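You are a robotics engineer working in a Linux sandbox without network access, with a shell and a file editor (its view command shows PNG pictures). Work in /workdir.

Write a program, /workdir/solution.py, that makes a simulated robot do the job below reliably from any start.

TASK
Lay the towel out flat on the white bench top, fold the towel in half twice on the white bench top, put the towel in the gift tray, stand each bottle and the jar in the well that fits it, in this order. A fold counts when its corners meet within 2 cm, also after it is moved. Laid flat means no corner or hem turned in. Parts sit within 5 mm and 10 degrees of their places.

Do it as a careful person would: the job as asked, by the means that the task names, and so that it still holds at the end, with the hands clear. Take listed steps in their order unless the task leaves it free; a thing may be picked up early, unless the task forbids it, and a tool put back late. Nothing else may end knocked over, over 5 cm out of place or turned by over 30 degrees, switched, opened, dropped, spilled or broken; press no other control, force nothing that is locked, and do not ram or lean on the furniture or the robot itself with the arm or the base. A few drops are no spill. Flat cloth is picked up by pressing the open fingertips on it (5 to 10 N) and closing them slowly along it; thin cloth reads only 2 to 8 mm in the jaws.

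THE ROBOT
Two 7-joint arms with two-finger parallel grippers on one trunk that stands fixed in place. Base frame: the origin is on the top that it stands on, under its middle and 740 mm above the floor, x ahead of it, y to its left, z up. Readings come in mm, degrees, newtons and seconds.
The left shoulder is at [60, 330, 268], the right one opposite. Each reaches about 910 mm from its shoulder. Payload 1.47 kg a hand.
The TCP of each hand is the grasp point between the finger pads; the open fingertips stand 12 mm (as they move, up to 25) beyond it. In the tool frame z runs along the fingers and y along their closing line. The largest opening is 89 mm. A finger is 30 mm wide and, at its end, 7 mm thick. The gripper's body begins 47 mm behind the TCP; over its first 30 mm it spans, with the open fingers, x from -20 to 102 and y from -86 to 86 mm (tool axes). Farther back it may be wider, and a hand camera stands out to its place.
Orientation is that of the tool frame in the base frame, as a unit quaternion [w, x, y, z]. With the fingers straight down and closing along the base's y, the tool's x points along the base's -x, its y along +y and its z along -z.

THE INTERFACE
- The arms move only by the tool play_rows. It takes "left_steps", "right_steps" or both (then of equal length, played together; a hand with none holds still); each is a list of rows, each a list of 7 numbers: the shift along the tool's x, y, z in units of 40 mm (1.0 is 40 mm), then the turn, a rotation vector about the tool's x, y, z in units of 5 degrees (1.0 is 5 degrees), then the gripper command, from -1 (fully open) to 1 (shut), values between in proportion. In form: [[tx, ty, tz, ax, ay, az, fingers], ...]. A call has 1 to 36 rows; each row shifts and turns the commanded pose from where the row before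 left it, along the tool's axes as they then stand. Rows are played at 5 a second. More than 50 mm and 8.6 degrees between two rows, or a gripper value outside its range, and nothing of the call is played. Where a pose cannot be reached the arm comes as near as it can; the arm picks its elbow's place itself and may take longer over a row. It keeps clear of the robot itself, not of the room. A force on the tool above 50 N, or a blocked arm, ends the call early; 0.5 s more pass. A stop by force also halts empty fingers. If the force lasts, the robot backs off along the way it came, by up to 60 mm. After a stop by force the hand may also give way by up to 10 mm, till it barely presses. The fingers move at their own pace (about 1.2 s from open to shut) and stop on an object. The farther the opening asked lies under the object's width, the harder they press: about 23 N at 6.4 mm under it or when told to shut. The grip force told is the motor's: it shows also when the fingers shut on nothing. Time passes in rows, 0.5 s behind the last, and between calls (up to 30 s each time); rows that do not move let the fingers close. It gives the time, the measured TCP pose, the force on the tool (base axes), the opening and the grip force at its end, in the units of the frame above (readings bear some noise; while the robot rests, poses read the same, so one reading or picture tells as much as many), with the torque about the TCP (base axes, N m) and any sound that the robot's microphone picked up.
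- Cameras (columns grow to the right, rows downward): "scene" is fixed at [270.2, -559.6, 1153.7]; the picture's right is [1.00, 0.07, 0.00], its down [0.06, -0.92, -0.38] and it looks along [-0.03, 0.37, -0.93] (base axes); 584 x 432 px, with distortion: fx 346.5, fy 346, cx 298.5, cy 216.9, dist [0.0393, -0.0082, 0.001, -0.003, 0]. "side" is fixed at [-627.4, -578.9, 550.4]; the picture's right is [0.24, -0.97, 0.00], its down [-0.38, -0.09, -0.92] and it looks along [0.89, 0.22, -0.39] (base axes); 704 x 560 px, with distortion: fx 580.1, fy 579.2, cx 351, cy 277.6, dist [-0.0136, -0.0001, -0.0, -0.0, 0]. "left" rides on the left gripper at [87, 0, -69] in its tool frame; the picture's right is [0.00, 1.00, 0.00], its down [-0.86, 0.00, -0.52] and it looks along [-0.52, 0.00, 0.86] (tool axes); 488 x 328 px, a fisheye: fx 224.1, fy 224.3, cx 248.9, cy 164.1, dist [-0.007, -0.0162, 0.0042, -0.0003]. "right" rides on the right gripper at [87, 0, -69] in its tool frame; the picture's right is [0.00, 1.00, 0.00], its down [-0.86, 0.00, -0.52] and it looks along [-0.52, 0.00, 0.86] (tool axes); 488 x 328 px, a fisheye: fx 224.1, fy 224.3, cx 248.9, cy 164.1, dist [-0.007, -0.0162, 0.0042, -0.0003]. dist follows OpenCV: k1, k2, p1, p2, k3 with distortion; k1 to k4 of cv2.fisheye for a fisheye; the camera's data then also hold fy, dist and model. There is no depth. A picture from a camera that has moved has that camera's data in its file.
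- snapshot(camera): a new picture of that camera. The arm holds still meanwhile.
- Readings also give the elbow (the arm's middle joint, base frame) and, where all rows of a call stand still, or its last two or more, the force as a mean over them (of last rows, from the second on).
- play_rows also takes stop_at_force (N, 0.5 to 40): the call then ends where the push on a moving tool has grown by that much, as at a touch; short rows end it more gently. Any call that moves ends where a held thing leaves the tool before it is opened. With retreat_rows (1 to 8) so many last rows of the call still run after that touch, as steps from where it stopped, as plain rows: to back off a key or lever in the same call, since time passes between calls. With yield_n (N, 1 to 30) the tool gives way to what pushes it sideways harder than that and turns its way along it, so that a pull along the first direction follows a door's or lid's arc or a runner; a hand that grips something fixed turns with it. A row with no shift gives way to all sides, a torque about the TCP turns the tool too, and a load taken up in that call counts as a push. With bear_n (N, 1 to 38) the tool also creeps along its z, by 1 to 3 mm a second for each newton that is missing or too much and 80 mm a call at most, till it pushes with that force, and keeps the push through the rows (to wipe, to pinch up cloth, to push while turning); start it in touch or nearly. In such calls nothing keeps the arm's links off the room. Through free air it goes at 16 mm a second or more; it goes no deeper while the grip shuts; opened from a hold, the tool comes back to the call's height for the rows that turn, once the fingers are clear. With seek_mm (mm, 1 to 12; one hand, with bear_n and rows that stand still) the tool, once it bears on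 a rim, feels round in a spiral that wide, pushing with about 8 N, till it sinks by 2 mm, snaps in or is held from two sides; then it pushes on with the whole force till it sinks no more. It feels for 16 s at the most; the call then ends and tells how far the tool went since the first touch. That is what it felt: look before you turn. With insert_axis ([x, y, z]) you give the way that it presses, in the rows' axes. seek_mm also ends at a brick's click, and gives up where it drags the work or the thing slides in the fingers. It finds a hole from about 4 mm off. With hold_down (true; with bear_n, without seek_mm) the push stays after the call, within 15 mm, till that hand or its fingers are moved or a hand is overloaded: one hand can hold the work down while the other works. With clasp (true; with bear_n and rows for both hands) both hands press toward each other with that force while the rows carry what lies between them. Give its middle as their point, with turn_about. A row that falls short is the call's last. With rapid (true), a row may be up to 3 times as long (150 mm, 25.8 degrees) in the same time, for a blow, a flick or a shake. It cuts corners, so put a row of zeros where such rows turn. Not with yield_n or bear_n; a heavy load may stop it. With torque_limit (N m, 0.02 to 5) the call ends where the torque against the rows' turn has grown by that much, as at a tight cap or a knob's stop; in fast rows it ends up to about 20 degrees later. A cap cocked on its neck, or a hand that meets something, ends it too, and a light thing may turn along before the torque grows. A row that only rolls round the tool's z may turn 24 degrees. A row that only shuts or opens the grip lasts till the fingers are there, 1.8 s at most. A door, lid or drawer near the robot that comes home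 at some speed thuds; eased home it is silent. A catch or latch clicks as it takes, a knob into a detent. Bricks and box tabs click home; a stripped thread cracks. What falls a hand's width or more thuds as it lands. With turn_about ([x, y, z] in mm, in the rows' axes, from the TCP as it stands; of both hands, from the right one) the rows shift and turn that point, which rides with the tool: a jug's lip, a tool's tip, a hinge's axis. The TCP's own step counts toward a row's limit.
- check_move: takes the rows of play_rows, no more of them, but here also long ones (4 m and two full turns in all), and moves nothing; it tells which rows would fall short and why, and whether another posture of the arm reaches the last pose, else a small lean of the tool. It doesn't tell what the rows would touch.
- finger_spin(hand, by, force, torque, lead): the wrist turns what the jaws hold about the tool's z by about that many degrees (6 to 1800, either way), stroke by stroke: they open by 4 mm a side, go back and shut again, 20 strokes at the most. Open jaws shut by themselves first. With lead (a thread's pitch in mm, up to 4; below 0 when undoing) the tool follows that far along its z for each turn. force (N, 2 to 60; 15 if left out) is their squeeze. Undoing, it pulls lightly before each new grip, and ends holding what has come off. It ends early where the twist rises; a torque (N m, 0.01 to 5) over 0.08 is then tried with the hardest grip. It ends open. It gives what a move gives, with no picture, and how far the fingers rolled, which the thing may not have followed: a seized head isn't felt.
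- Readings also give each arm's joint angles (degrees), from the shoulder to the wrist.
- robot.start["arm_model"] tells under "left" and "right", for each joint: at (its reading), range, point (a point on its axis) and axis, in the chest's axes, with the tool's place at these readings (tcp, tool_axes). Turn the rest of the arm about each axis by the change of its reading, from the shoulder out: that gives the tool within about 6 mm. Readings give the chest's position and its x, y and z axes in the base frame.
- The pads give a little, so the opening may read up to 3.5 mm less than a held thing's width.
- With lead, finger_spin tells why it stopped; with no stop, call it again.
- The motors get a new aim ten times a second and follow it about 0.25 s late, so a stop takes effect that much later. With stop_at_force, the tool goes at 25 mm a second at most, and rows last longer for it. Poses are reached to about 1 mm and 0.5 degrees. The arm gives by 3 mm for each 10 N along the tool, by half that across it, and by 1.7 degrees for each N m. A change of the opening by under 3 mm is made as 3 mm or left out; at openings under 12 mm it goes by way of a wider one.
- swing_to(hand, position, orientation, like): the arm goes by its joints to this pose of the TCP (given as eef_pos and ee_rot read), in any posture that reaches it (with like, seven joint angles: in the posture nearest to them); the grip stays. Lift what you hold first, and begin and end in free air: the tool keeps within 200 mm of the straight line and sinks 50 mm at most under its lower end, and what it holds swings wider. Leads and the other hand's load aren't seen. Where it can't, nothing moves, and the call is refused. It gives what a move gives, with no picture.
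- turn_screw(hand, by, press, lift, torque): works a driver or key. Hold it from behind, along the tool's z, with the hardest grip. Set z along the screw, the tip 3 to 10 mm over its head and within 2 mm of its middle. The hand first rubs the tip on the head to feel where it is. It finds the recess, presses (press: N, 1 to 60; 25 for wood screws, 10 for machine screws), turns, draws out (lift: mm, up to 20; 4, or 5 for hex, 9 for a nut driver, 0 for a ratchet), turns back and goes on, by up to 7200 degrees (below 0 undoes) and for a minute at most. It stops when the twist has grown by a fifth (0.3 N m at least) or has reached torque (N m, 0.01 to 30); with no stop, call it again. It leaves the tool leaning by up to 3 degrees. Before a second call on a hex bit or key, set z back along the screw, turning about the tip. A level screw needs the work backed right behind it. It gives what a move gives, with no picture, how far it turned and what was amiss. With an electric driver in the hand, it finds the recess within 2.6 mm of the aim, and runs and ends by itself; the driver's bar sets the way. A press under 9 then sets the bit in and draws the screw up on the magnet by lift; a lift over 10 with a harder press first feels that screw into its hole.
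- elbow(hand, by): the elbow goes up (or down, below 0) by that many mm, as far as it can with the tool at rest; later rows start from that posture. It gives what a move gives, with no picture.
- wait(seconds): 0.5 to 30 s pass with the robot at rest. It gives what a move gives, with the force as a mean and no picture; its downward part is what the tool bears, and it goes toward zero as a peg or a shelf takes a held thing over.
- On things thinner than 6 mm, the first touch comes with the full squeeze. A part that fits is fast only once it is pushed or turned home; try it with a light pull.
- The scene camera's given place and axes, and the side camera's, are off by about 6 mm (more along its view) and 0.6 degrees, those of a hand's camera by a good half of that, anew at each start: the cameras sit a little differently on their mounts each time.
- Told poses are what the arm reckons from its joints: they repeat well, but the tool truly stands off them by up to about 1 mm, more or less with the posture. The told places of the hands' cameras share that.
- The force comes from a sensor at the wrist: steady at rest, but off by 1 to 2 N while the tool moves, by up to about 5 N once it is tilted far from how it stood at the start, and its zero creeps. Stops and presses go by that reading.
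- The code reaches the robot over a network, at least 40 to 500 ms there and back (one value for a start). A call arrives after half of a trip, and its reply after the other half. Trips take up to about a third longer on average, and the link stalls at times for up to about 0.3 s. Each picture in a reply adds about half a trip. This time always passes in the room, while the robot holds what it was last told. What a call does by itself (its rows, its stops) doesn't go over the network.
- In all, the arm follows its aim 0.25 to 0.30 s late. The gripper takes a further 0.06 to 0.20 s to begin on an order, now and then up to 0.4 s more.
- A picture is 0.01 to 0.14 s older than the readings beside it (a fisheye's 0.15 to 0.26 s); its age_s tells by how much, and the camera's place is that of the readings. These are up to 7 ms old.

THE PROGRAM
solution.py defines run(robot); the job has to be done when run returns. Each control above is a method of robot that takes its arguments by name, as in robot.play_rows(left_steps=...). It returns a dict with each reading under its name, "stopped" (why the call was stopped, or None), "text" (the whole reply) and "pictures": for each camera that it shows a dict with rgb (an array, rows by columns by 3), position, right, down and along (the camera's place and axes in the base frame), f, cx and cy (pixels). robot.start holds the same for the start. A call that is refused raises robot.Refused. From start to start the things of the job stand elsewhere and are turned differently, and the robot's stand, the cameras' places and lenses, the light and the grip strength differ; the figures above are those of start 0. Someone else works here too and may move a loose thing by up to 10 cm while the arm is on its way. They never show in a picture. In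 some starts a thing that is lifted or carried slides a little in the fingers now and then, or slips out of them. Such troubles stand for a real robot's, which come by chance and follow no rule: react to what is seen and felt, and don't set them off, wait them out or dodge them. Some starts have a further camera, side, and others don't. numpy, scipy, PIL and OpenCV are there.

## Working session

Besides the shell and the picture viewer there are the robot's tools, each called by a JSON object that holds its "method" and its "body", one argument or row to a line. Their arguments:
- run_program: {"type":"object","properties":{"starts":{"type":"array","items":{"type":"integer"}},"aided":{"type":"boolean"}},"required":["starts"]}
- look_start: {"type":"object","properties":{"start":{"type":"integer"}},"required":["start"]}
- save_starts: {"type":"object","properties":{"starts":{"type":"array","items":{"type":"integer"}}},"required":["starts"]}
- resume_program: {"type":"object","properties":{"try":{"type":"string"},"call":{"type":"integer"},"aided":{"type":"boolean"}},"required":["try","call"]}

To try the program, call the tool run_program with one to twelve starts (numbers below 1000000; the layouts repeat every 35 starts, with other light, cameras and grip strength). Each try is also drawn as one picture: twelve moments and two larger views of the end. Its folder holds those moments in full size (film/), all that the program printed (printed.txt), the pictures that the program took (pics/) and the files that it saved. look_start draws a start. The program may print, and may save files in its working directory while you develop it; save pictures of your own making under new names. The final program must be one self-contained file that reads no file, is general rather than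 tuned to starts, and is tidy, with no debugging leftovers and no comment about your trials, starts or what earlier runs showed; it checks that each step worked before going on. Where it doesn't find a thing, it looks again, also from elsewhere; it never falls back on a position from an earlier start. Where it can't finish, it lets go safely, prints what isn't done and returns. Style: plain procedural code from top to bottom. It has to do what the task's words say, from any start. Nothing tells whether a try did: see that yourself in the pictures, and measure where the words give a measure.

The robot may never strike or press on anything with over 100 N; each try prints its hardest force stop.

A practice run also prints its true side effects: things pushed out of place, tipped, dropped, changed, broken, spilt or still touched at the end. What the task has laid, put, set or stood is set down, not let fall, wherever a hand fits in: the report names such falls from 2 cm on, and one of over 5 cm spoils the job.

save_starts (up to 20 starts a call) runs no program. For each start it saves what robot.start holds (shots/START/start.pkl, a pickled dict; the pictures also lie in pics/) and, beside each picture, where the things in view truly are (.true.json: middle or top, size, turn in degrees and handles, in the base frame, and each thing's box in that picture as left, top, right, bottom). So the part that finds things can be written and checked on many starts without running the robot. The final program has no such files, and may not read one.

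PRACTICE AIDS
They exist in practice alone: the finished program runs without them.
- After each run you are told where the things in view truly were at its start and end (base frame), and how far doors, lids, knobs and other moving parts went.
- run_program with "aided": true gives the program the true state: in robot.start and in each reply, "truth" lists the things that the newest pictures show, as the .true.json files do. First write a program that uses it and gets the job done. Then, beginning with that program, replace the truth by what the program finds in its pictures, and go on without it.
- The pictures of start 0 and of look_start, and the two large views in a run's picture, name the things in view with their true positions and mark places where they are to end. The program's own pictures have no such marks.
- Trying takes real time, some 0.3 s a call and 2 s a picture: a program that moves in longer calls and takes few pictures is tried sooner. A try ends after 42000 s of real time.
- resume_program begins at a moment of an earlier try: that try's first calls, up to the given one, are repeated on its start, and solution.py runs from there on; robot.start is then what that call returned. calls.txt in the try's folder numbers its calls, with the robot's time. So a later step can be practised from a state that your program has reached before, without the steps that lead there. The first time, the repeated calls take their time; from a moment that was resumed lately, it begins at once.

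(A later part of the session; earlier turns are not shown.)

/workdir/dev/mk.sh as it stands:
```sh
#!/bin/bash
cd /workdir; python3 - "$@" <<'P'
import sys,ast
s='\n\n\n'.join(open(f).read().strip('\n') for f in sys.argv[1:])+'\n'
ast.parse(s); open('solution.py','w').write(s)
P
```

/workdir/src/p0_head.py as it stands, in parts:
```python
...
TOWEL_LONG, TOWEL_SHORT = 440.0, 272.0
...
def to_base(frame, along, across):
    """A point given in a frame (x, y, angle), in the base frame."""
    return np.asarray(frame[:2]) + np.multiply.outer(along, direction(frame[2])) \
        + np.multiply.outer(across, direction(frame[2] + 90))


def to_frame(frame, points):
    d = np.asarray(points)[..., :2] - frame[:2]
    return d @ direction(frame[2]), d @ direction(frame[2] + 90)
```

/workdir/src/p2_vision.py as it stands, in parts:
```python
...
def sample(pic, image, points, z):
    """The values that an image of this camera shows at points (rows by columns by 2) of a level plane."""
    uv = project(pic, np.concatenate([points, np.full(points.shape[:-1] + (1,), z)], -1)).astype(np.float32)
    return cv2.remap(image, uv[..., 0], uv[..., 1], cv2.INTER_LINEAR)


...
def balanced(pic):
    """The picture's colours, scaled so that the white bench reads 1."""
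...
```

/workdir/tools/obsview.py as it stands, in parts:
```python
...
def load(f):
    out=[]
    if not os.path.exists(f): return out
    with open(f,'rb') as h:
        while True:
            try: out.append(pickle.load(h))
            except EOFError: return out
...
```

```bash
cd /workdir
cat runs/077_start0/log.txt | cut -c1-250; cat tools/obsview.py; ls runs/077_start0 runs/077_start0/pics | head -80
```

```text
[c2 232s] end [-104.7, 82.0] [359.4, -400.6, -0.2] [[-96, 75, 28], [-104, 80, 31], [-101, 506, 13], [-99, 503, 6]]
[c7 243s] take_end True r [325, -312, 56, 0] gap 4.8/23N F[-1, 1, 0] [[-96, 94, 45], [-100, 97, 50], [-101, 506, 13], [-99, 503, 6]]
[c7 243s] landing [491.5, 40.0]
[c14 258s] FOLD2 [[-102, 504, 21], [-109, 506, 17], [-102, 504, 9], [-101, 501, 3]] 9
[c16 260s] packet True [-39.3, 400.5] [142.9, 223.7] fill 0.94 89.6 true [-41.5, 401.5] 9
[c18 264s] #2 stagger 0.0 ([[0, 0, 3], [3, 1, 9], [5, 8, 17], [3, 1, 21]], 9)
[c22 277s] gather True r [350, -64, 37, -45] gap 16.0/19N F[0, 0, 7] [[-94, 500, 21], [-99, 505, 17], [-93, 503, 9], [-92, 500, 3]] 9
[c25 292s] CARRY True [[-48, 143, 33], [-52, 148, 27], [-48, 148, 14], [-47, 147, 3]] 6
[c27 294s] packet True [-44.3, 35.7] [140.4, 195.0] fill 0.90 61.5 true [-43.5, 36.5] 6
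[c31 303s]  slide [12.5, -35.2, -64.7] [[68, 63, 27], [70, 68, 22], [71, 68, 15], [72, 70, 10]] 8
[c33 305s] packet True [-31.2, 1.8] [145.0, 209.1] fill 0.89 1.7 true [-29.4, 2.5] 8
[c35 308s] #5 stagger 0.0 ([[0, 0, 10], [-1, -2, 15], [-2, -2, 22], [-4, -7, 27]], 8)
[c35 308s] PACK True 8
[c37 311s] tray [359.2, -400.2, 0.0] ([360.0, -400.0, 13.0], -90.0, 0)
[c40 314s] look jar [340.9, -605.1, -0.3] ([341.0, -605.0, 23.0], -178.0, 0)
[c43 317s] look conditioner bottle [221.4, -575.6, -0.0] ([222.0, -576.0, 44.0], -48.0, 0)
[c46 320s] look shampoo bottle [57.5, -513.8, 118.9] ([58.0, -514.0, 51.0], -62.0, 0)
[c48 322s] look shampoo bottle [57.8, -514.1, 118.1] ([58.0, -514.0, 51.0], -62.0, 0)
[c56 341s] take shampoo bottle ([58.0, -514.2, 77.4, -62.1, -11.9, -0.1], 26, 270.0) r [243, -515, 198, -62] gap 25.2/17N F[0, 1, -1]
[c58 343s] well shampoo bottle [499.3, -395.1, 90.0] [499.3, -393.9, 90.0] ([499.0, -375.0, 171.0], -90.0, 0)
[c65 356s] look shampoo bottle [498.8, -394.6, 90.4] ([500.0, -394.0, 56.0], -90.0, 0)
[c67 359s] look conditioner bottle [221.9, -575.8, -0.1] ([222.0, -576.0, 44.0], -48.0, 0)
[c75 372s] take conditioner bottle ([221.7, -575.2, 54.9, -60.1, -0.1, 0.1], 32, 90.0) r [222, -575, 176, -60] gap 31.2/21N F[0, 0, -1]
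[c77 378s] well conditioner bottle [499.8, -334.2, 90.0] [499.1, -334.1, 90.0] ([499.0, -390.0, 160.0], 100.0, 1)
[c84 390s] look conditioner bottle [500.1, -334.8, -0.0] ([501.0, -334.0, 49.0], 101.0, 0)
[c86 394s] look jar [341.2, -605.4, -0.0] ([341.0, -605.0, 23.0], -178.0, 0)
[c94 409s] take jar ([341.4, -605.7, 49.6, -45.0, -0.2, 0.3], 46, 270.0) r [342, -605, 169, -45] gap 45.5/22N F[0, 0, -1]
[c96 411s] well jar [499.6, -463.8, 90.0] [499.1, -463.6, 90.0] ([499.0, -406.0, 142.0], 137.0, 0)
[c103 424s] look jar [500.2, -463.2, -0.0] ([500.0, -463.0, 28.0], 137.0, 0)
import sys,pickle,glob,os
exec(''.join(open(f).read() for f in sorted(glob.glob('/workdir/src/p[0-3]*.py'))))
def load(f):
    out=[]
    if not os.path.exists(f): return out
    with open(f,'rb') as h:
        while True:
            try: out.append(pickle.load(h))
            except EOFError: return out
# obsview.py out cols size tags(comma or all) rundirs[:i,j] ; each run starts a new row
if __name__=='__main__':
  out,cols,sz,tags=sys.argv[1],int(sys.argv[2]),int(sys.argv[3]),sys.argv[4].split(',')
  R=int(os.environ.get('R',290)); tiles=[]
  for d in sys.argv[5:]:
    d,_,sel=d.partition(':'); sel=[int(v) for v in sel.split(',')] if sel else None
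    G=load(d+'/grips.pkl')
    for k,o in enumerate(load(d+'/obs.pkl')):
        if (tags!=['all'] and o['tag'] not in tags) or (sel and k not in sel): continue
        cam,t=o['cam'],o['truth']
        if o['tag']!='top':
            im=cam['rgb'].copy()
            if t:
                for i,c in enumerate(t['own_corners']): cv2.putText(im,str(i),tuple(int(v) for v in project(cam,c)),0,0.5,(255,255,0),1)
            if t and cam['model']!='fisheye':
                u,v=project(cam,t['centre']); r=130; im=cv2.getRectSubPix(im,(2*r,2*r),(float(u),float(v)))
            else: im=im[:,80:408]
            im=cv2.resize(im,(sz,sz),interpolation=cv2.INTER_AREA)
        else:
            c=o['centre']; mm=2*R/sz
            im=sample(cam,balanced(cam),grid(c,R,mm),3.)[:sz,:sz]; im=np.ascontiguousarray(np.clip(im*215,0,255).astype(np.uint8).transpose(1,0,2)[::-1,::-1])
            px=lambda q:(int((c[1]+R-q[1])/mm),int((c[0]+R-q[0])/mm))
            if t:
                for i,q in enumerate(t['own_corners']): cv2.circle(im,px(q),2,(0,255,255),-1); cv2.putText(im,'%d'%i,px(q),0,0.4,(255,255,0),1)
            tw=towel_in(cam,c)
            for q in corners_of(tw) if tw else []:
                if q['likeness']>0.08: cv2.putText(im,'%d'%(q['likeness']*10),px(q['tip']-22*direction(q['inward'])+[-8,8]),0,0.4,(0,0,0),1)
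            for i,g in G:
                if i==k:
                    for h,p in g.items(): cv2.line(im,px(p[:2]+23*direction(p[3]+90)),px(p[:2]-23*direction(p[3]+90)),(0,160,0) if h=='left' else (0,0,255),2)
        cv2.putText(im,'%s #%d %s %s'%(os.path.basename(d.rstrip('/')).replace('start',''),k,o['tag'],t and t['lies_open']),(2,12),0,0.42,(0,0,255),1)
        tiles.append(im)
    while len(tiles)%cols and not os.environ.get('FLOW'): tiles.append(np.zeros((sz,sz,3),np.uint8))
  while len(tiles)%cols: tiles.append(np.zeros((sz,sz,3),np.uint8))
  cv2.imwrite(out,np.vstack([np.hstack(tiles[i:i+cols]) for i in range(0,len(tiles),cols)])[...,::-1])
runs/077_start0:
calls.txt
film
film.png
joints.txt
known.txt
log.txt
obs.pkl
pics
printed.txt
solution.py

runs/077_start0/pics:
107_right.json
107_right.png
109_right.json
109_right.png
117_right.json
117_right.png
125_right.json
125_right.png
128_right.json
128_right.png
138_right.json
138_right.png
145_right.json
145_right.png
147_right.json
147_right.png
149_right.json
149_right.png
150_scene.json
150_scene.png
152_right.json
152_right.png
153_scene.json
153_scene.png
155_right.json
155_right.png
156_scene.json
156_scene.png
158_right.json
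158_right.png
160_right.json
160_right.png
164_right.json
164_right.png
171_right.json
171_right.png
179_right.json
179_right.png
181_right.json
181_right.png
185_right.json
185_right.png
192_right.json
192_right.png
199_right.json
199_right.png
202_right.json
202_right.png
206_right.json
206_right.png
212_right.json
212_right.png
220_right.json
220_right.png
```

```bash
cd /workdir && cat > /tmp/cv.py <<'E'
import sys
sys.path.insert(0,'/workdir/tools')
from obsview import *
tiles=[]
for d in sys.argv[1:]:
  for k,o in enumerate(load(d+'/obs.pkl')):
    if o['tag']!='corner': continue
    pic,pk,z=o['cam'],o['packet'],o['z']
    mm=0.25; t=np.arange(-70,30,mm)
    A,B=np.meshgrid(t,t,indexing='ij')
    pts=to_base(pk,TOWEL_LONG/4+A,TOWEL_SHORT/4+B)
    im=sample(pic,balanced(pic),pts,z)
    im=np.ascontiguousarray(np.clip(im*255,0,255).astype(np.uint8))
    if o['truth']:
      for c in o['truth']['own_corners']:
        c=np.array(c,float); r=c-pic['position']; q=pic['position']+r*(z-pic['position'][2])/r[2]
        a,b=to_frame(pk,q); cv2.circle(im,(int((b-TOWEL_SHORT/4+70)/mm),int((a-TOWEL_LONG/4+70)/mm)),3,(0,255,255),-1)
    tiles.append(np.vstack([im,cv2.resize(pic['rgb'],(400,269))]))
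cv2.imwrite('/workdir/view/a.png',np.hstack(tiles)[...,::-1])
E
python3 /tmp/cv.py runs/077_start0
```

```text
(no output)
```

View /workdir/view/a.png

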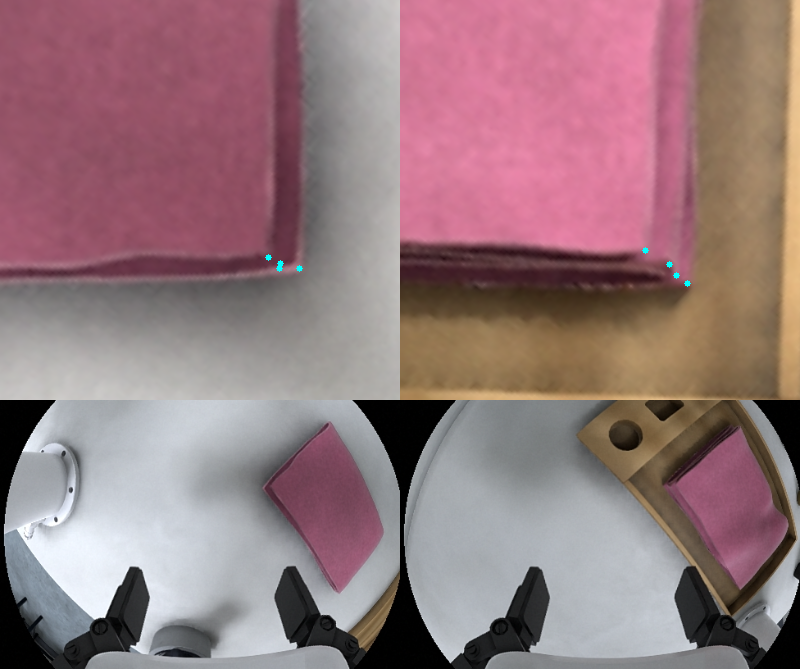

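```bash
cd /workdir && awk '{print $1,$2,$3,$5}' runs/077_start0/joints.txt | awk 'NR%5==1' | tr '\n' ';'; echo; awk '{print $1,$2,$3,$5}' runs/076_start0/joints.txt | awk 'NR%8==1' | tr '\n' ';'; echo; grep -il -E "slip|moved by|someone" runs/*/printed.txt runs/*/log.txt runs/*/calls.txt | head; tail -5 runs/077_start0/calls.txt | cut -c1-200
```

```text
1 play_ 232s 1437;7 play_ 243s 1481;13 play_ 255s 1556;20 play_ 268s 1578;25 play_ 292s 1824;31 play_ 303s 1885;42 play_ 317s 1912;53 play_ 331s 1934;59 play_ 346s 1968;64 play_ 356s 1991;73 play_ 368s 2009;79 play_ 380s 2039;85 play_ 394s 2063;93 play_ 407s 2087;99 play_ 418s 2119;
2 play_ 6s [265,;19 play_ 37s [226,;28 play_ 65s [339,;37 play_ 93s [353,;45 play_ 115s [159,;54 play_ 141s [266,;62 wait 165s [340,;72 play_ 194s [593,;80 play_ 227s [265,;91 play_ 247s [264,;102 play_ 270s [270,;110 play_ 295s [422,;119 play_ 323s [423,;128 play_ 345s [380,;136 play_ 375s [541,;145 play_ 402s [550,;153 play_ 420s [274,;163 play_ 460s [382,;173 play_ 486s [265,;182 play_ 504s [264,;
182 417.5 s play_rows
183 420.0 s play_rows
184 421.6 s play_rows
185 423.5 s play_rows
186 423.6 s snapshot
```

```bash
cd /workdir && cat dev/f0.py; cat > /tmp/var.py <<'E'
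def pack_towel(): return True
TRIES=3
E
dev/mk.sh src/p*.py dev/hooks.py /tmp/var.py
```

```text
def mism():
    c=np.array(truth('towel')['own_corners']); return [round(np.linalg.norm((c[i]-c[j])[:2])) for i,j in ((0,1),(2,3),(0,3),(1,2),(0,2),(1,3))]
def offs(F):
    c=np.array(truth('towel')['own_corners']); al,ac=to_frame(F,c); return np.round(np.column_stack([al,ac,c[:,2]])).astype(int).tolist()
def _old_fold2h(t,axis,depth,gap,after,opening):
    F,w=middle_line(t['outline'],axis); t0=_time.process_time(); hold,way,T=plan_fold(F,depth,w,after); log(F,w,hold,T,'cpu %.1f'%(_time.process_time()-t0))
    pinch(on_crease(hold['frame'],0,34,hold),gap); log(tw())
    go({h:way[h][:1]+way[h][1:2]*5 for h in HANDS},step=25); shot('left','h'); log(offs(T))
    pass
    go({h:way[h][2:5] for h in HANDS},step=48); shot('left','h'); log(offs(T),*[brief(h) for h in HANDS])
    open_over_lower_finger(HANDS,opening); shot('left','h')
    go({h:way[h][5:] for h in HANDS},step=25); log(now(),offs(T),mism())
    return T
def jaw_pose(hand,point,z,inward,tilt,side,gap=0.,finger=0):
    p=pose(point,z,unwound(hand,point,inward+90*side),0,-tilt*side)
    length=25.3-55+np.sqrt(55**2-(gap/2-8.5)**2); t=np.radians(tilt); d=direction(inward)
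    p[:3]-=length*np.array([*(d*np.sin(t)),-np.cos(t)])+finger*gap/2*np.array([*(d*np.cos(t)),np.sin(t)])
    return p
def raw(ways,gaps=None,**o):
    global hand_clearance
    keep=hand_clearance; hand_clearance=lambda a,b: 99
    try: return (play if o.pop("rows",0) else move)(ways,gaps,**o)
    finally: hand_clearance=keep
def edge_at(outline,point,way):
    """the outline's farthest point along way, near the line through point"""
    d=outline-point; near=abs(d@direction(way+90))<12
    return point+direction(way)*(d[near]@direction(way)).max()
def chk(hand,poses,gap=40):
    rows=in_rows({hand:[pose_of(hand),*poses]},400,40)[hand]
    r=known['robot'].check_move(**{hand+'_steps':as_steps(hand,rows,np.full(len(rows),gap))})
    log('  check',hand,r['every row is in reach'],'' if r['every row is in reach'] else r['text'][:400].replace('\n',' '))
    return r['every row is in reach']
def fold_to(t,T,trail=-1,inset=20):
    F,w=middle_line(t['outline'],long_axis(t['outline'])+90)
    hold=crease_holds(F,w-2*inset)[0]; way=folding_way(hold,T,272,trail); log(F,w,hold,'margin %.0f'%way_margin(way))
    pinch(on_crease(hold['frame'],0,34,hold),50)
    go({h:way[h][:1]+way[h][1:2]*5 for h in HANDS},step=25)
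    go({h:way[h][2:5] for h in HANDS},step=48); log(offs(T),*[brief(h) for h in HANDS])
    open_over_lower_finger(HANDS,24)
    go({h:way[h][5:] for h in HANDS},step=25); log(now(),offs(T),mism())
def spread():
    c=np.array(truth('towel')['own_corners'])[:,:2]; return round(np.linalg.norm(c[:,None]-c,axis=-1).max())
def rect(t):
    (x,y),(w,h),a=cv2.minAreaRect(t['outline'].astype(np.float32)); return np.array([x,y,max(w,h),min(w,h),wrap(2*(a if w>h else a+90))/2])
def top(c,z=330):
    hand,pic=look_down(np.array(c,float),z,(0,),['right']); record(pic,'hand','top',centre=np.array(c,float)); t=towel_in(pic,np.array(c,float),z=18.); log(now(),'top',rect(t),offs(np.zeros(3)),spread()); return t
```

{"method": "run_program", "body": {
  "starts": [41,60,44,69,48,56,37,51],
  "aided": true
}}

```text
start 41: the program ran to its end; ended at 162 s after 88 calls; force stops 0; side effects: none; picture: runs/078_start41/film.png
truly, at the start (base frame, mm): towel middle [294.0, 435.0, 21.0], its own corners [[304.0, 374.0, 3.0], [376.0, 472.0, 3.0], [191.0, 531.0, 3.0], [293.0, 311.0, 19.0]], 29% lying open; white bench top top [320.0, 150.0, 0.0], turned -90.0 degrees; tray top [328.0, -200.0, 5.0], turned -90.0 degrees; round conditioner bottle middle [555.0, -405.0, 44.0], turned -63.0 degrees; small shampoo bottle middle [310.0, -354.0, 51.0], turned 33.0 degrees; small mask jar middle [55.0, -176.0, 23.0], turned 53.0 degrees; gift tray middle [360.0, -200.0, 13.0], turned -90.0 degrees
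truly, at the end (base frame, mm): towel middle [294.0, 435.0, 21.0], its own corners [[304.0, 374.0, 3.0], [376.0, 472.0, 3.0], [191.0, 531.0, 3.0], [293.0, 311.0, 19.0]], 29% lying open; white bench top top [320.0, 150.0, 0.0], turned -90.0 degrees; tray top [328.0, -200.0, 5.0], turned -90.0 degrees; round conditioner bottle middle [499.0, -134.0, 49.0], turned 42.0 degrees; small shampoo bottle middle [501.0, -195.0, 56.0], turned 91.0 degrees; small mask jar middle [502.0, -264.0, 28.0], turned -82.0 degrees

start 60: the program ran to its end; ended at 108 s after 75 calls; force stops 0; side effects: none; picture: runs/078_start60/film.png
truly, at the start (base frame, mm): towel middle [274.0, 456.0, 20.0], its own corners [[295.0, 395.0, 3.0], [364.0, 497.0, 3.0], [184.0, 542.0, 3.0], [302.0, 379.0, 49.0]], 31% lying open; white bench top top [320.0, 200.0, 0.0], turned -90.0 degrees; tray top [328.0, -150.0, 5.0], turned -90.0 degrees; round conditioner bottle middle [232.0, -297.0, 44.0], turned -92.0 degrees; small shampoo bottle middle [170.0, -321.0, 51.0], turned 59.0 degrees; small mask jar middle [367.0, -337.0, 23.0], turned 119.0 degrees; gift tray middle [360.0, -150.0, 13.0], turned -90.0 degrees
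truly, at the end (base frame, mm): towel middle [274.0, 456.0, 20.0], its own corners [[295.0, 395.0, 3.0], [364.0, 497.0, 3.0], [184.0, 542.0, 3.0], [302.0, 379.0, 49.0]], 31% lying open; white bench top top [320.0, 200.0, 0.0], turned -90.0 degrees; tray top [328.0, -150.0, 5.0], turned -90.0 degrees; round conditioner bottle middle [232.0, -297.0, 44.0], turned -92.0 degrees; small shampoo bottle middle [170.0, -321.0, 51.0], turned 59.0 degrees; small mask jar middle [367.0, -337.0, 23.0], turned 119.0 degrees
Not done: standing the bottles and the jar in their wells (the shampoo bottle is out of reach).

start 44: the program ran to its end; ended at 19 s after 13 calls; force stops 3, the hardest at 72 N; side effects: none; picture: runs/078_start44/film.png
truly, at the start (base frame, mm): towel middle [199.0, 30.0, 19.0], its own corners [[236.0, -47.0, 3.0], [250.0, 94.0, 3.0], [53.0, 80.0, 4.0], [234.0, -90.0, 17.0]], 29% lying open; white bench top top [332.0, -163.0, 0.0], turned -45.0 degrees; tray top [585.0, -405.0, 5.0], turned -45.0 degrees; round conditioner bottle middle [701.0, -589.0, 44.0], turned -147.0 degrees; small shampoo bottle middle [752.0, -510.0, 51.0], turned -60.0 degrees; small mask jar middle [515.0, -670.0, 23.0], turned 40.0 degrees; gift tray middle [608.0, -382.0, 13.0], turned -45.0 degrees
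truly, at the end (base frame, mm): towel middle [199.0, 30.0, 19.0], its own corners [[236.0, -47.0, 3.0], [250.0, 94.0, 3.0], [53.0, 80.0, 4.0], [234.0, -90.0, 17.0]], 29% lying open; white bench top top [332.0, -163.0, 0.0], turned -45.0 degrees; tray top [585.0, -405.0, 5.0], turned -45.0 degrees; round conditioner bottle middle [701.0, -589.0, 44.0], turned -147.0 degrees; small shampoo bottle middle [752.0, -510.0, 51.0], turned -60.0 degrees; small mask jar middle [515.0, -670.0, 23.0], turned 40.0 degrees
Not done: finding the tray; folding the towel into the tray; standing the bottles and the jar in their wells (an arm was stopped: stopped in row 4 (left hand): the force on the tool passed its limit at 53 N (the readings are from after the stop); the commanded pose is now the measured one).
The hands could not be parked: an arm was stopped: stopped in row 3 (left hand): the force on the tool passed its limit at 72 N (the readings are from after the stop); the commanded pose is now the measured one

start 69: the program ran to its end; ended at 23 s after 15 calls; force stops 4, the hardest at 68 N; side effects: none; picture: runs/078_start69/film.png
truly, at the start (base frame, mm): towel middle [137.0, 114.0, 20.0], its own corners [[198.0, 91.0, 3.0], [144.0, 203.0, 4.0], [-9.0, 67.0, 3.0], [240.0, 44.0, 23.0]], 27% lying open; white bench top top [262.0, -92.0, 0.0], turned -45.0 degrees; tray top [515.0, -334.0, 5.0], turned -45.0 degrees; round conditioner bottle middle [623.0, -504.0, 44.0], turned 139.0 degrees; small shampoo bottle middle [737.0, -365.0, 51.0], turned -10.0 degrees; small mask jar middle [381.0, -573.0, 23.0], turned -168.0 degrees; gift tray middle [537.0, -311.0, 13.0], turned -45.0 degrees
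truly, at the end (base frame, mm): towel middle [137.0, 114.0, 20.0], its own corners [[198.0, 91.0, 3.0], [144.0, 203.0, 4.0], [-9.0, 67.0, 3.0], [240.0, 44.0, 23.0]], 27% lying open; white bench top top [262.0, -92.0, 0.0], turned -45.0 degrees; tray top [515.0, -334.0, 5.0], turned -45.0 degrees; round conditioner bottle middle [623.0, -504.0, 44.0], turned 139.0 degrees; small shampoo bottle middle [737.0, -365.0, 51.0], turned -10.0 degrees; small mask jar middle [381.0, -573.0, 23.0], turned -168.0 degrees
The hands could not be parked: an arm was stopped: stopped in row 10 (left hand): the force on the tool passed its limit at 50 N (the readings are from after the stop); the commanded pose is now the measured one
Not done: finding the tray; folding the towel into the tray; standing the bottles and the jar in their wells (an arm was stopped: stopped in row 5 (left hand): the force on the tool passed its limit at 53 N (the readings are from after the stop); the commanded pose is now the measured one).
The hands could not be parked: an arm was stopped: stopped in row 3 (left hand): the force on the tool passed its limit at 68 N (the readings are from after the stop); the commanded pose is now the measured one

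start 48: the program ran to its end; ended at 158 s after 105 calls; force stops 0; side effects: none; picture: runs/078_start48/film.png
truly, at the start (base frame, mm): towel middle [316.0, 502.0, 22.0], its own corners [[312.0, 445.0, 3.0], [397.0, 529.0, 3.0], [220.0, 607.0, 3.0], [284.0, 377.0, 14.0]], 30% lying open; white bench top top [320.0, 200.0, 0.0], turned -90.0 degrees; tray top [328.0, -150.0, 5.0], turned -90.0 degrees; round conditioner bottle middle [383.0, -334.0, 44.0], turned 79.0 degrees; small shampoo bottle middle [461.0, -300.0, 51.0], turned -140.0 degrees; small mask jar middle [310.0, -337.0, 23.0], turned 162.0 degrees; gift tray middle [360.0, -150.0, 13.0], turned -90.0 degrees
truly, at the end (base frame, mm): towel middle [316.0, 502.0, 22.0], its own corners [[312.0, 445.0, 3.0], [397.0, 529.0, 3.0], [220.0, 607.0, 3.0], [284.0, 377.0, 14.0]], 30% lying open; white bench top top [320.0, 200.0, 0.0], turned -90.0 degrees; tray top [328.0, -150.0, 5.0], turned -90.0 degrees; round conditioner bottle middle [500.0, -86.0, 49.0], turned 170.0 degrees; small shampoo bottle middle [500.0, -146.0, 56.0], turned -89.0 degrees; small mask jar middle [499.0, -215.0, 28.0], turned 89.0 degrees

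start 56: the program ran to its end; ended at 177 s after 102 calls; force stops 0; side effects: none; picture: runs/078_start56/film.png
truly, at the start (base frame, mm): towel middle [179.0, 54.0, 20.0], its own corners [[190.0, -4.0, 3.0], [268.0, 86.0, 4.0], [72.0, 144.0, 3.0], [147.0, -74.0, 6.0]], 31% lying open; white bench top top [220.0, -150.0, 0.0], turned -90.0 degrees; tray top [228.0, -500.0, 5.0], turned -90.0 degrees; round conditioner bottle middle [352.0, -741.0, 44.0], turned 94.0 degrees; small shampoo bottle middle [8.0, -563.0, 51.0], turned 13.0 degrees; small mask jar middle [274.0, -709.0, 23.0], turned -32.0 degrees; gift tray middle [260.0, -500.0, 13.0], turned -90.0 degrees
truly, at the end (base frame, mm): towel middle [179.0, 54.0, 20.0], its own corners [[190.0, -4.0, 3.0], [268.0, 86.0, 4.0], [72.0, 144.0, 3.0], [147.0, -74.0, 6.0]], 31% lying open; white bench top top [220.0, -150.0, 0.0], turned -90.0 degrees; tray top [228.0, -500.0, 5.0], turned -90.0 degrees; round conditioner bottle middle [400.0, -434.0, 49.0], turned -116.0 degrees; small shampoo bottle middle [400.0, -492.0, 56.0], turned 90.0 degrees; small mask jar middle [400.0, -563.0, 28.0], turned -63.0 degrees; gift tray middle [260.0, -500.0, 13.0], turned -90.0 degrees

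start 37: the program ran to its end; ended at 171 s after 91 calls; force stops 0; side effects: none; picture: runs/078_start37/film.png
truly, at the start (base frame, mm): towel middle [279.0, -8.0, 21.0], its own corners [[247.0, -84.0, 3.0], [358.0, 3.0, 3.0], [205.0, 133.0, 3.0], [263.0, -108.0, 41.0]], 28% lying open; white bench top top [270.0, -200.0, 0.0], turned -90.0 degrees; tray top [278.0, -550.0, 5.0], turned -90.0 degrees; round conditioner bottle middle [231.0, -705.0, 44.0], turned 61.0 degrees; small shampoo bottle middle [42.0, -653.0, 51.0], turned -20.0 degrees; small mask jar middle [137.0, -794.0, 23.0], turned 92.0 degrees
truly, at the end (base frame, mm): towel middle [279.0, -8.0, 21.0], its own corners [[247.0, -84.0, 3.0], [358.0, 3.0, 3.0], [205.0, 133.0, 3.0], [263.0, -108.0, 41.0]], 28% lying open; white bench top top [270.0, -200.0, 0.0], turned -90.0 degrees; tray top [278.0, -550.0, 5.0], turned -90.0 degrees; round conditioner bottle middle [450.0, -485.0, 49.0], turned -149.0 degrees; small shampoo bottle middle [450.0, -544.0, 56.0], turned -90.0 degrees; small mask jar middle [450.0, -614.0, 28.0], turned 81.0 degrees; gift tray middle [310.0, -550.0, 13.0], turned -90.0 degrees

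start 51: the program ran to its end; ended at 162 s after 89 calls; force stops 0; side effects: none; picture: runs/078_start51/film.png
truly, at the start (base frame, mm): towel middle [377.0, -36.0, 20.0], its own corners [[394.0, -100.0, 3.0], [470.0, -2.0, 3.0], [277.0, 62.0, 3.0], [370.0, -157.0, 21.0]], 33% lying open; white bench top top [320.0, -250.0, 0.0], turned -90.0 degrees; tray top [328.0, -600.0, 5.0], turned -90.0 degrees; round conditioner bottle middle [473.0, -796.0, 44.0], turned 88.0 degrees; small shampoo bottle middle [266.0, -814.0, 51.0], turned 71.0 degrees; small mask jar middle [90.0, -712.0, 23.0], turned -76.0 degrees
truly, at the end (base frame, mm): towel middle [377.0, -36.0, 20.0], its own corners [[394.0, -100.0, 3.0], [470.0, -2.0, 3.0], [277.0, 62.0, 3.0], [370.0, -157.0, 21.0]], 33% lying open; white bench top top [320.0, -250.0, 0.0], turned -90.0 degrees; tray top [328.0, -600.0, 5.0], turned -91.0 degrees; round conditioner bottle middle [502.0, -537.0, 49.0], turned -137.0 degrees; small shampoo bottle middle [501.0, -595.0, 56.0], turned 89.0 degrees; small mask jar middle [499.0, -666.0, 28.0], turned -76.0 degrees; gift tray middle [360.0, -601.0, 13.0], turned -91.0 degrees
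```

```bash
cd /workdir; for s in 44 69 60; do echo == $s; cut -c1-220 runs/078_start$s/log.txt | grep -v -E '^\s+(File|\^|~|return|try|go|travel|raise)' | head -40; cut -c1-220 runs/078_start$s/joints.txt | head -8; done
```

```text
== 44
   STOP [c2 0s] stopped in row 25 (left hand): the force on the tool passed its limit at 50 N (the readings are from after the stop); the commanded pose is now the me
[c2 6s] k_down(to_base(known["tray"], 20, 0), 340, known["tray"][2] + np.array([90, -90]), ["right"])[1]
<run_path>.Trouble: an arm was stopped: stopped in row 25 (left hand): the force on the tool passed its limit at 50 N (the readings are from after the stop); the commanded pose is now the measured one

[c5 11s] clear_hands
   STOP [c7 11s] stopped in row 4 (left hand): the force on the tool passed its limit at 53 N (the readings are from after the stop); the commanded pose is now the mea
[c7 12s] ok_down(to_base(known["tray"], 20, 0), 340, known["tray"][2] + np.array([90, -90]), ["right"])[1]
<run_path>.Trouble: an arm was stopped: stopped in row 4 (left hand): the force on the tool passed its limit at 53 N (the readings are from after the stop); the commanded pose is now the measured one

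[c10 16s] clear_hands
   STOP [c13 18s] stopped in row 3 (left hand): the force on the tool passed its limit at 72 N (the readings are from after the stop); the commanded pose is now the mea
[c13 19s] clear_hands
2 play_ 6s real 13 ('l', [356, 290, 388], [0, -35, 8, 122, -2, 89, -6]) ('r', [550, -318, 257], [-36, -3, 41, 117, -11, 58, 64])
3 play_ 7s real 15 ('l', [357, 290, 387], [0, -35, 8, 122, -1, 90, -7]) ('r', [550, -319, 257], [-36, -3, 41, 117, -11, 58, 64])
4 play_ 8s real 16 ('l', [357, 290, 387], [0, -35, 8, 122, -1, 90, -7]) ('r', [550, -319, 257], [-36, -3, 41, 117, -11, 58, 64])
5 play_ 11s real 22 ('l', [349, 313, 390], [-3, -36, 7, 122, -1, 91, 1]) ('r', [265, -536, 379], [-32, -35, -7, 122, -4, 92, -39])
7 play_ 12s real 26 ('l', [348, 313, 391], [-3, -36, 8, 122, -2, 91, 2]) ('r', [307, -503, 361], [-31, -34, -2, 126, 0, 87, -28])
8 play_ 14s real 29 ('l', [348, 313, 390], [-3, -36, 7, 122, -1, 91, 2]) ('r', [306, -504, 363], [-31, -35, -2, 126, 0, 87, -28])
9 play_ 15s real 30 ('l', [348, 313, 390], [-3, -36, 7, 122, -1, 91, 2]) ('r', [306, -504, 363], [-31, -35, -2, 126, 0, 87, -28])
10 play_ 16s real 33 ('l', [349, 314, 391], [-3, -37, 7, 123, 0, 91, 2]) ('r', [264, -535, 379], [-32, -35, -8, 123, -4, 92, -39])
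== 69
   STOP [c2 0s] stopped in row 24 (left hand): the force on the tool passed its limit at 50 N (the readings are from after the stop); the commanded pose is now the me
[c2 6s] k_down(to_base(known["tray"], 20, 0), 340, known["tray"][2] + np.array([90, -90]), ["right"])[1]
<run_path>.Trouble: an arm was stopped: stopped in row 24 (left hand): the force on the tool passed its limit at 50 N (the readings are from after the stop); the commanded pose is now the measured one

   STOP [c5 8s] stopped in row 10 (left hand): the force on the tool passed its limit at 50 N (the readings are from after the stop); the commanded pose is now the me
[c5 10s] clear_hands
[c8 14s] tray [539.5, -317.3, 44.8] ([537.0, -311.0, 13.0], -45.0, 0)
   STOP [c9 14s] stopped in row 5 (left hand): the force on the tool passed its limit at 53 N (the readings are from after the stop); the commanded pose is now the mea
[c9 16s] File "solution.py", line 689, in calibrate_right_camera
    pic = look_down(point, height, [known["tray"][2] + turn], ["right"])[1]
<run_path>.Trouble: an arm was stopped: stopped in row 5 (left hand): the force on the tool passed its limit at 53 N (the readings are from after the stop); the commanded pose is now the measured one

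[c12 20s] clear_hands
   STOP [c15 22s] stopped in row 3 (left hand): the force on the tool passed its limit at 68 N (the readings are from after the stop); the commanded pose is now the mea
[c15 23s] clear_hands
2 play_ 6s real 13 ('l', [359, 277, 376], [0, -34, 10, 123, -1, 89, -13]) ('r', [465, -298, 262], [-26, -21, 32, 131, 0, 60, 64])
3 play_ 7s real 15 ('l', [359, 275, 376], [0, -34, 9, 123, 0, 89, -13]) ('r', [464, -301, 263], [-26, -21, 32, 131, 0, 61, 64])
4 play_ 8s real 16 ('l', [359, 275, 376], [0, -34, 9, 123, 0, 89, -13]) ('r', [464, -301, 263], [-26, -21, 32, 131, 0, 61, 64])
5 play_ 10s real 21 ('l', [349, 312, 392], [-5, -37, 9, 122, -1, 91, 0]) ('r', [269, -529, 377], [-17, -37, -16, 123, -9, 92, -30])
7 play_ 14s real 29 ('l', [349, 312, 391], [-5, -36, 8, 122, 0, 91, 0]) ('r', [499, -255, 250], [-21, -13, 34, 128, -6, 55, 61])
9 play_ 16s real 34 ('l', [349, 313, 392], [-5, -37, 9, 122, -1, 91, 1]) ('r', [513, -253, 254], [-18, -12, 30, 128, -4, 51, 43])
10 play_ 16s real 35 ('l', [348, 312, 392], [-5, -37, 8, 122, 0, 91, 0]) ('r', [513, -253, 254], [-18, -12, 30, 128, -4, 51, 43])
11 play_ 17s real 37 ('l', [348, 312, 392], [-5, -37, 8, 122, 0, 91, 0]) ('r', [513, -253, 254], [-18, -12, 30, 128, -4, 51, 43])
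== 60
[c3 7s] tray [358.3, -149.4, 0.2] ([360.0, -150.0, 13.0], -90.0, 0)
[c15 25s] mount [0.32, 1.61, -2.57, 0.02, 0.16, 0.24] [[500.1, -143.8], [500.0, -83.9], [499.9, -213.5]]
[c17 27s] tray [360.3, -149.8, 0.1] ([360.0, -150.0, 13.0], -90.0, 0)
[c19 29s] tray [359.4, -150.1, 0.2] ([360.0, -150.0, 13.0], -90.0, 0)
[c22 33s] look jar [367.0, -336.9, -0.2] ([367.0, -337.0, 23.0], 119.0, 0)
[c25 36s] look conditioner bottle [232.4, -297.3, 0.0] ([232.0, -297.0, 44.0], -92.0, 0)
[c28 39s] look shampoo bottle [170.8, -321.3, 59.8] ([170.0, -321.0, 51.0], 59.0, 0)
[c30 41s] look shampoo bottle [170.6, -321.3, 58.3] ([170.0, -321.0, 51.0], 59.0, 0)
[c32 46s] NOT reachable right hand would fall short: row 2, 3 (row 2: the arm would meet the robot's body; short by 23.0 mm and 0.0 degrees; no clear posture reaches the last pose from here; it does with the tool turned 
[c34 47s] NOT reachable right hand would fall short: row 2, 3 (row 2: the arm would meet the robot's body; short by 19.0 mm and 0.0 degrees; no clear posture reaches the last pose from here; it does with the tool turned 
[c34 47s] Traceback (most recent call last):
    held = take_container(name)
    out=f(*a,**k); after(out,*a,**k); return out
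<run_path>.Trouble: the shampoo bottle is out of reach

[c37 52s] clear_hands
[c40 58s] tray [360.3, -149.5, 0.1] ([360.0, -150.0, 13.0], -90.0, 0)
[c42 61s] look jar [366.9, -337.2, -0.2] ([367.0, -337.0, 23.0], 119.0, 0)
[c44 64s] look conditioner bottle [232.1, -297.2, -0.0] ([232.0, -297.0, 44.0], -92.0, 0)
[c46 66s] look shampoo bottle [170.5, -321.1, 59.3] ([170.0, -321.0, 51.0], 59.0, 0)
[c48 68s] look shampoo bottle [170.2, -321.2, 59.5] ([170.0, -321.0, 51.0], 59.0, 0)
[c50 73s] NOT reachable right hand would fall short: row 2, 3 (row 2: the arm would meet the robot's body; short by 23.0 mm and 0.0 degrees; no clear posture reaches the last pose from here; it does with the tool turned 
[c52 75s] NOT reachable right hand would fall short: row 2, 3 (row 2: the arm would meet the robot's body; short by 20.0 mm and 0.0 degrees; no clear posture reaches the last pose from here; it does with the tool turned 
[c52 75s] Traceback (most recent call last):
    held = take_container(name)
    out=f(*a,**k); after(out,*a,**k); return out
<run_path>.Trouble: the shampoo bottle is out of reach

[c55 80s] clear_hands
[c57 83s] tray [360.1, -149.9, 0.0] ([360.0, -150.0, 13.0], -90.0, 0)
[c59 86s] look jar [366.7, -336.9, -0.1] ([367.0, -337.0, 23.0], 119.0, 0)
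[c61 89s] look conditioner bottle [232.2, -297.4, 0.1] ([232.0, -297.0, 44.0], -92.0, 0)
[c63 92s] look shampoo bottle [170.4, -321.0, 59.5] ([170.0, -321.0, 51.0], 59.0, 0)
[c65 93s] look shampoo bottle [170.5, -321.1, 60.2] ([170.0, -321.0, 51.0], 59.0, 0)
[c67 99s] NOT reachable right hand would fall short: row 2, 3 (row 2: the arm would meet the robot's body; short by 22.0 mm and 0.0 degrees; no clear posture reaches the last pose from here; it does with the tool turned 
[c69 100s] NOT reachable right hand would fall short: row 2, 3 (row 2: the arm would meet the robot's body; short by 19.0 mm and 0.0 degrees; no clear posture reaches the last pose from here; it does with the tool turned
[c69 100s] Traceback (most recent call last):
    held = take_container(name)
    out=f(*a,**k); after(out,*a,**k); return out
<run_path>.Trouble: the shampoo bottle is out of reach
2 play_ 7s real 11 ('l', [264, 534, 379], [1, -42, -27, 122, -18, 96, -22]) ('r', [394, -221, 251], [24, -27, -13, 140, 9, 63, -81])
4 play_ 9s real 16 ('l', [265, 535, 379], [1, -42, -27, 122, -18, 96, -22]) ('r', [498, -214, 290], [25, -7, -17, 115, 13, 69, -85])
6 play_ 12s real 22 ('l', [265, 534, 380], [1, -42, -27, 122, -18, 96, -22]) ('r', [357, -216, 146], [25, -26, -13, 157, 12, 45, -84])
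8 play_ 15s real 27 ('l', [264, 535, 379], [1, -43, -27, 122, -18, 96, -22]) ('r', [500, -215, 146], [26, 2, -17, 130, 21, 47, -95])
10 play_ 19s real 35 ('l', [265, 535, 380], [1, -42, -27, 122, -18, 96, -22]) ('r', [430, -148, 145], [15, -12, 13, 148, -9, 29, 35])
12 play_ 23s real 43 ('l', [264, 535, 380], [1, -42, -27, 122, -18, 96, -22]) ('r', [498, -82, 145], [16, 18, 19, 107, -20, 65, 135])
14 play_ 25s real 48 ('l', [264, 534, 380], [1, -42, -27, 122, -18, 96, -22]) ('r', [357, -83, 146], [20, -1, 25, 131, -11, 60, 141])
16 play_ 27s real 52 ('l', [265, 535, 380], [1, -42, -27, 122, -18, 96, -22]) ('r', [378, -83, 250], [19, -5, 23, 118, -8, 77, 134])
```

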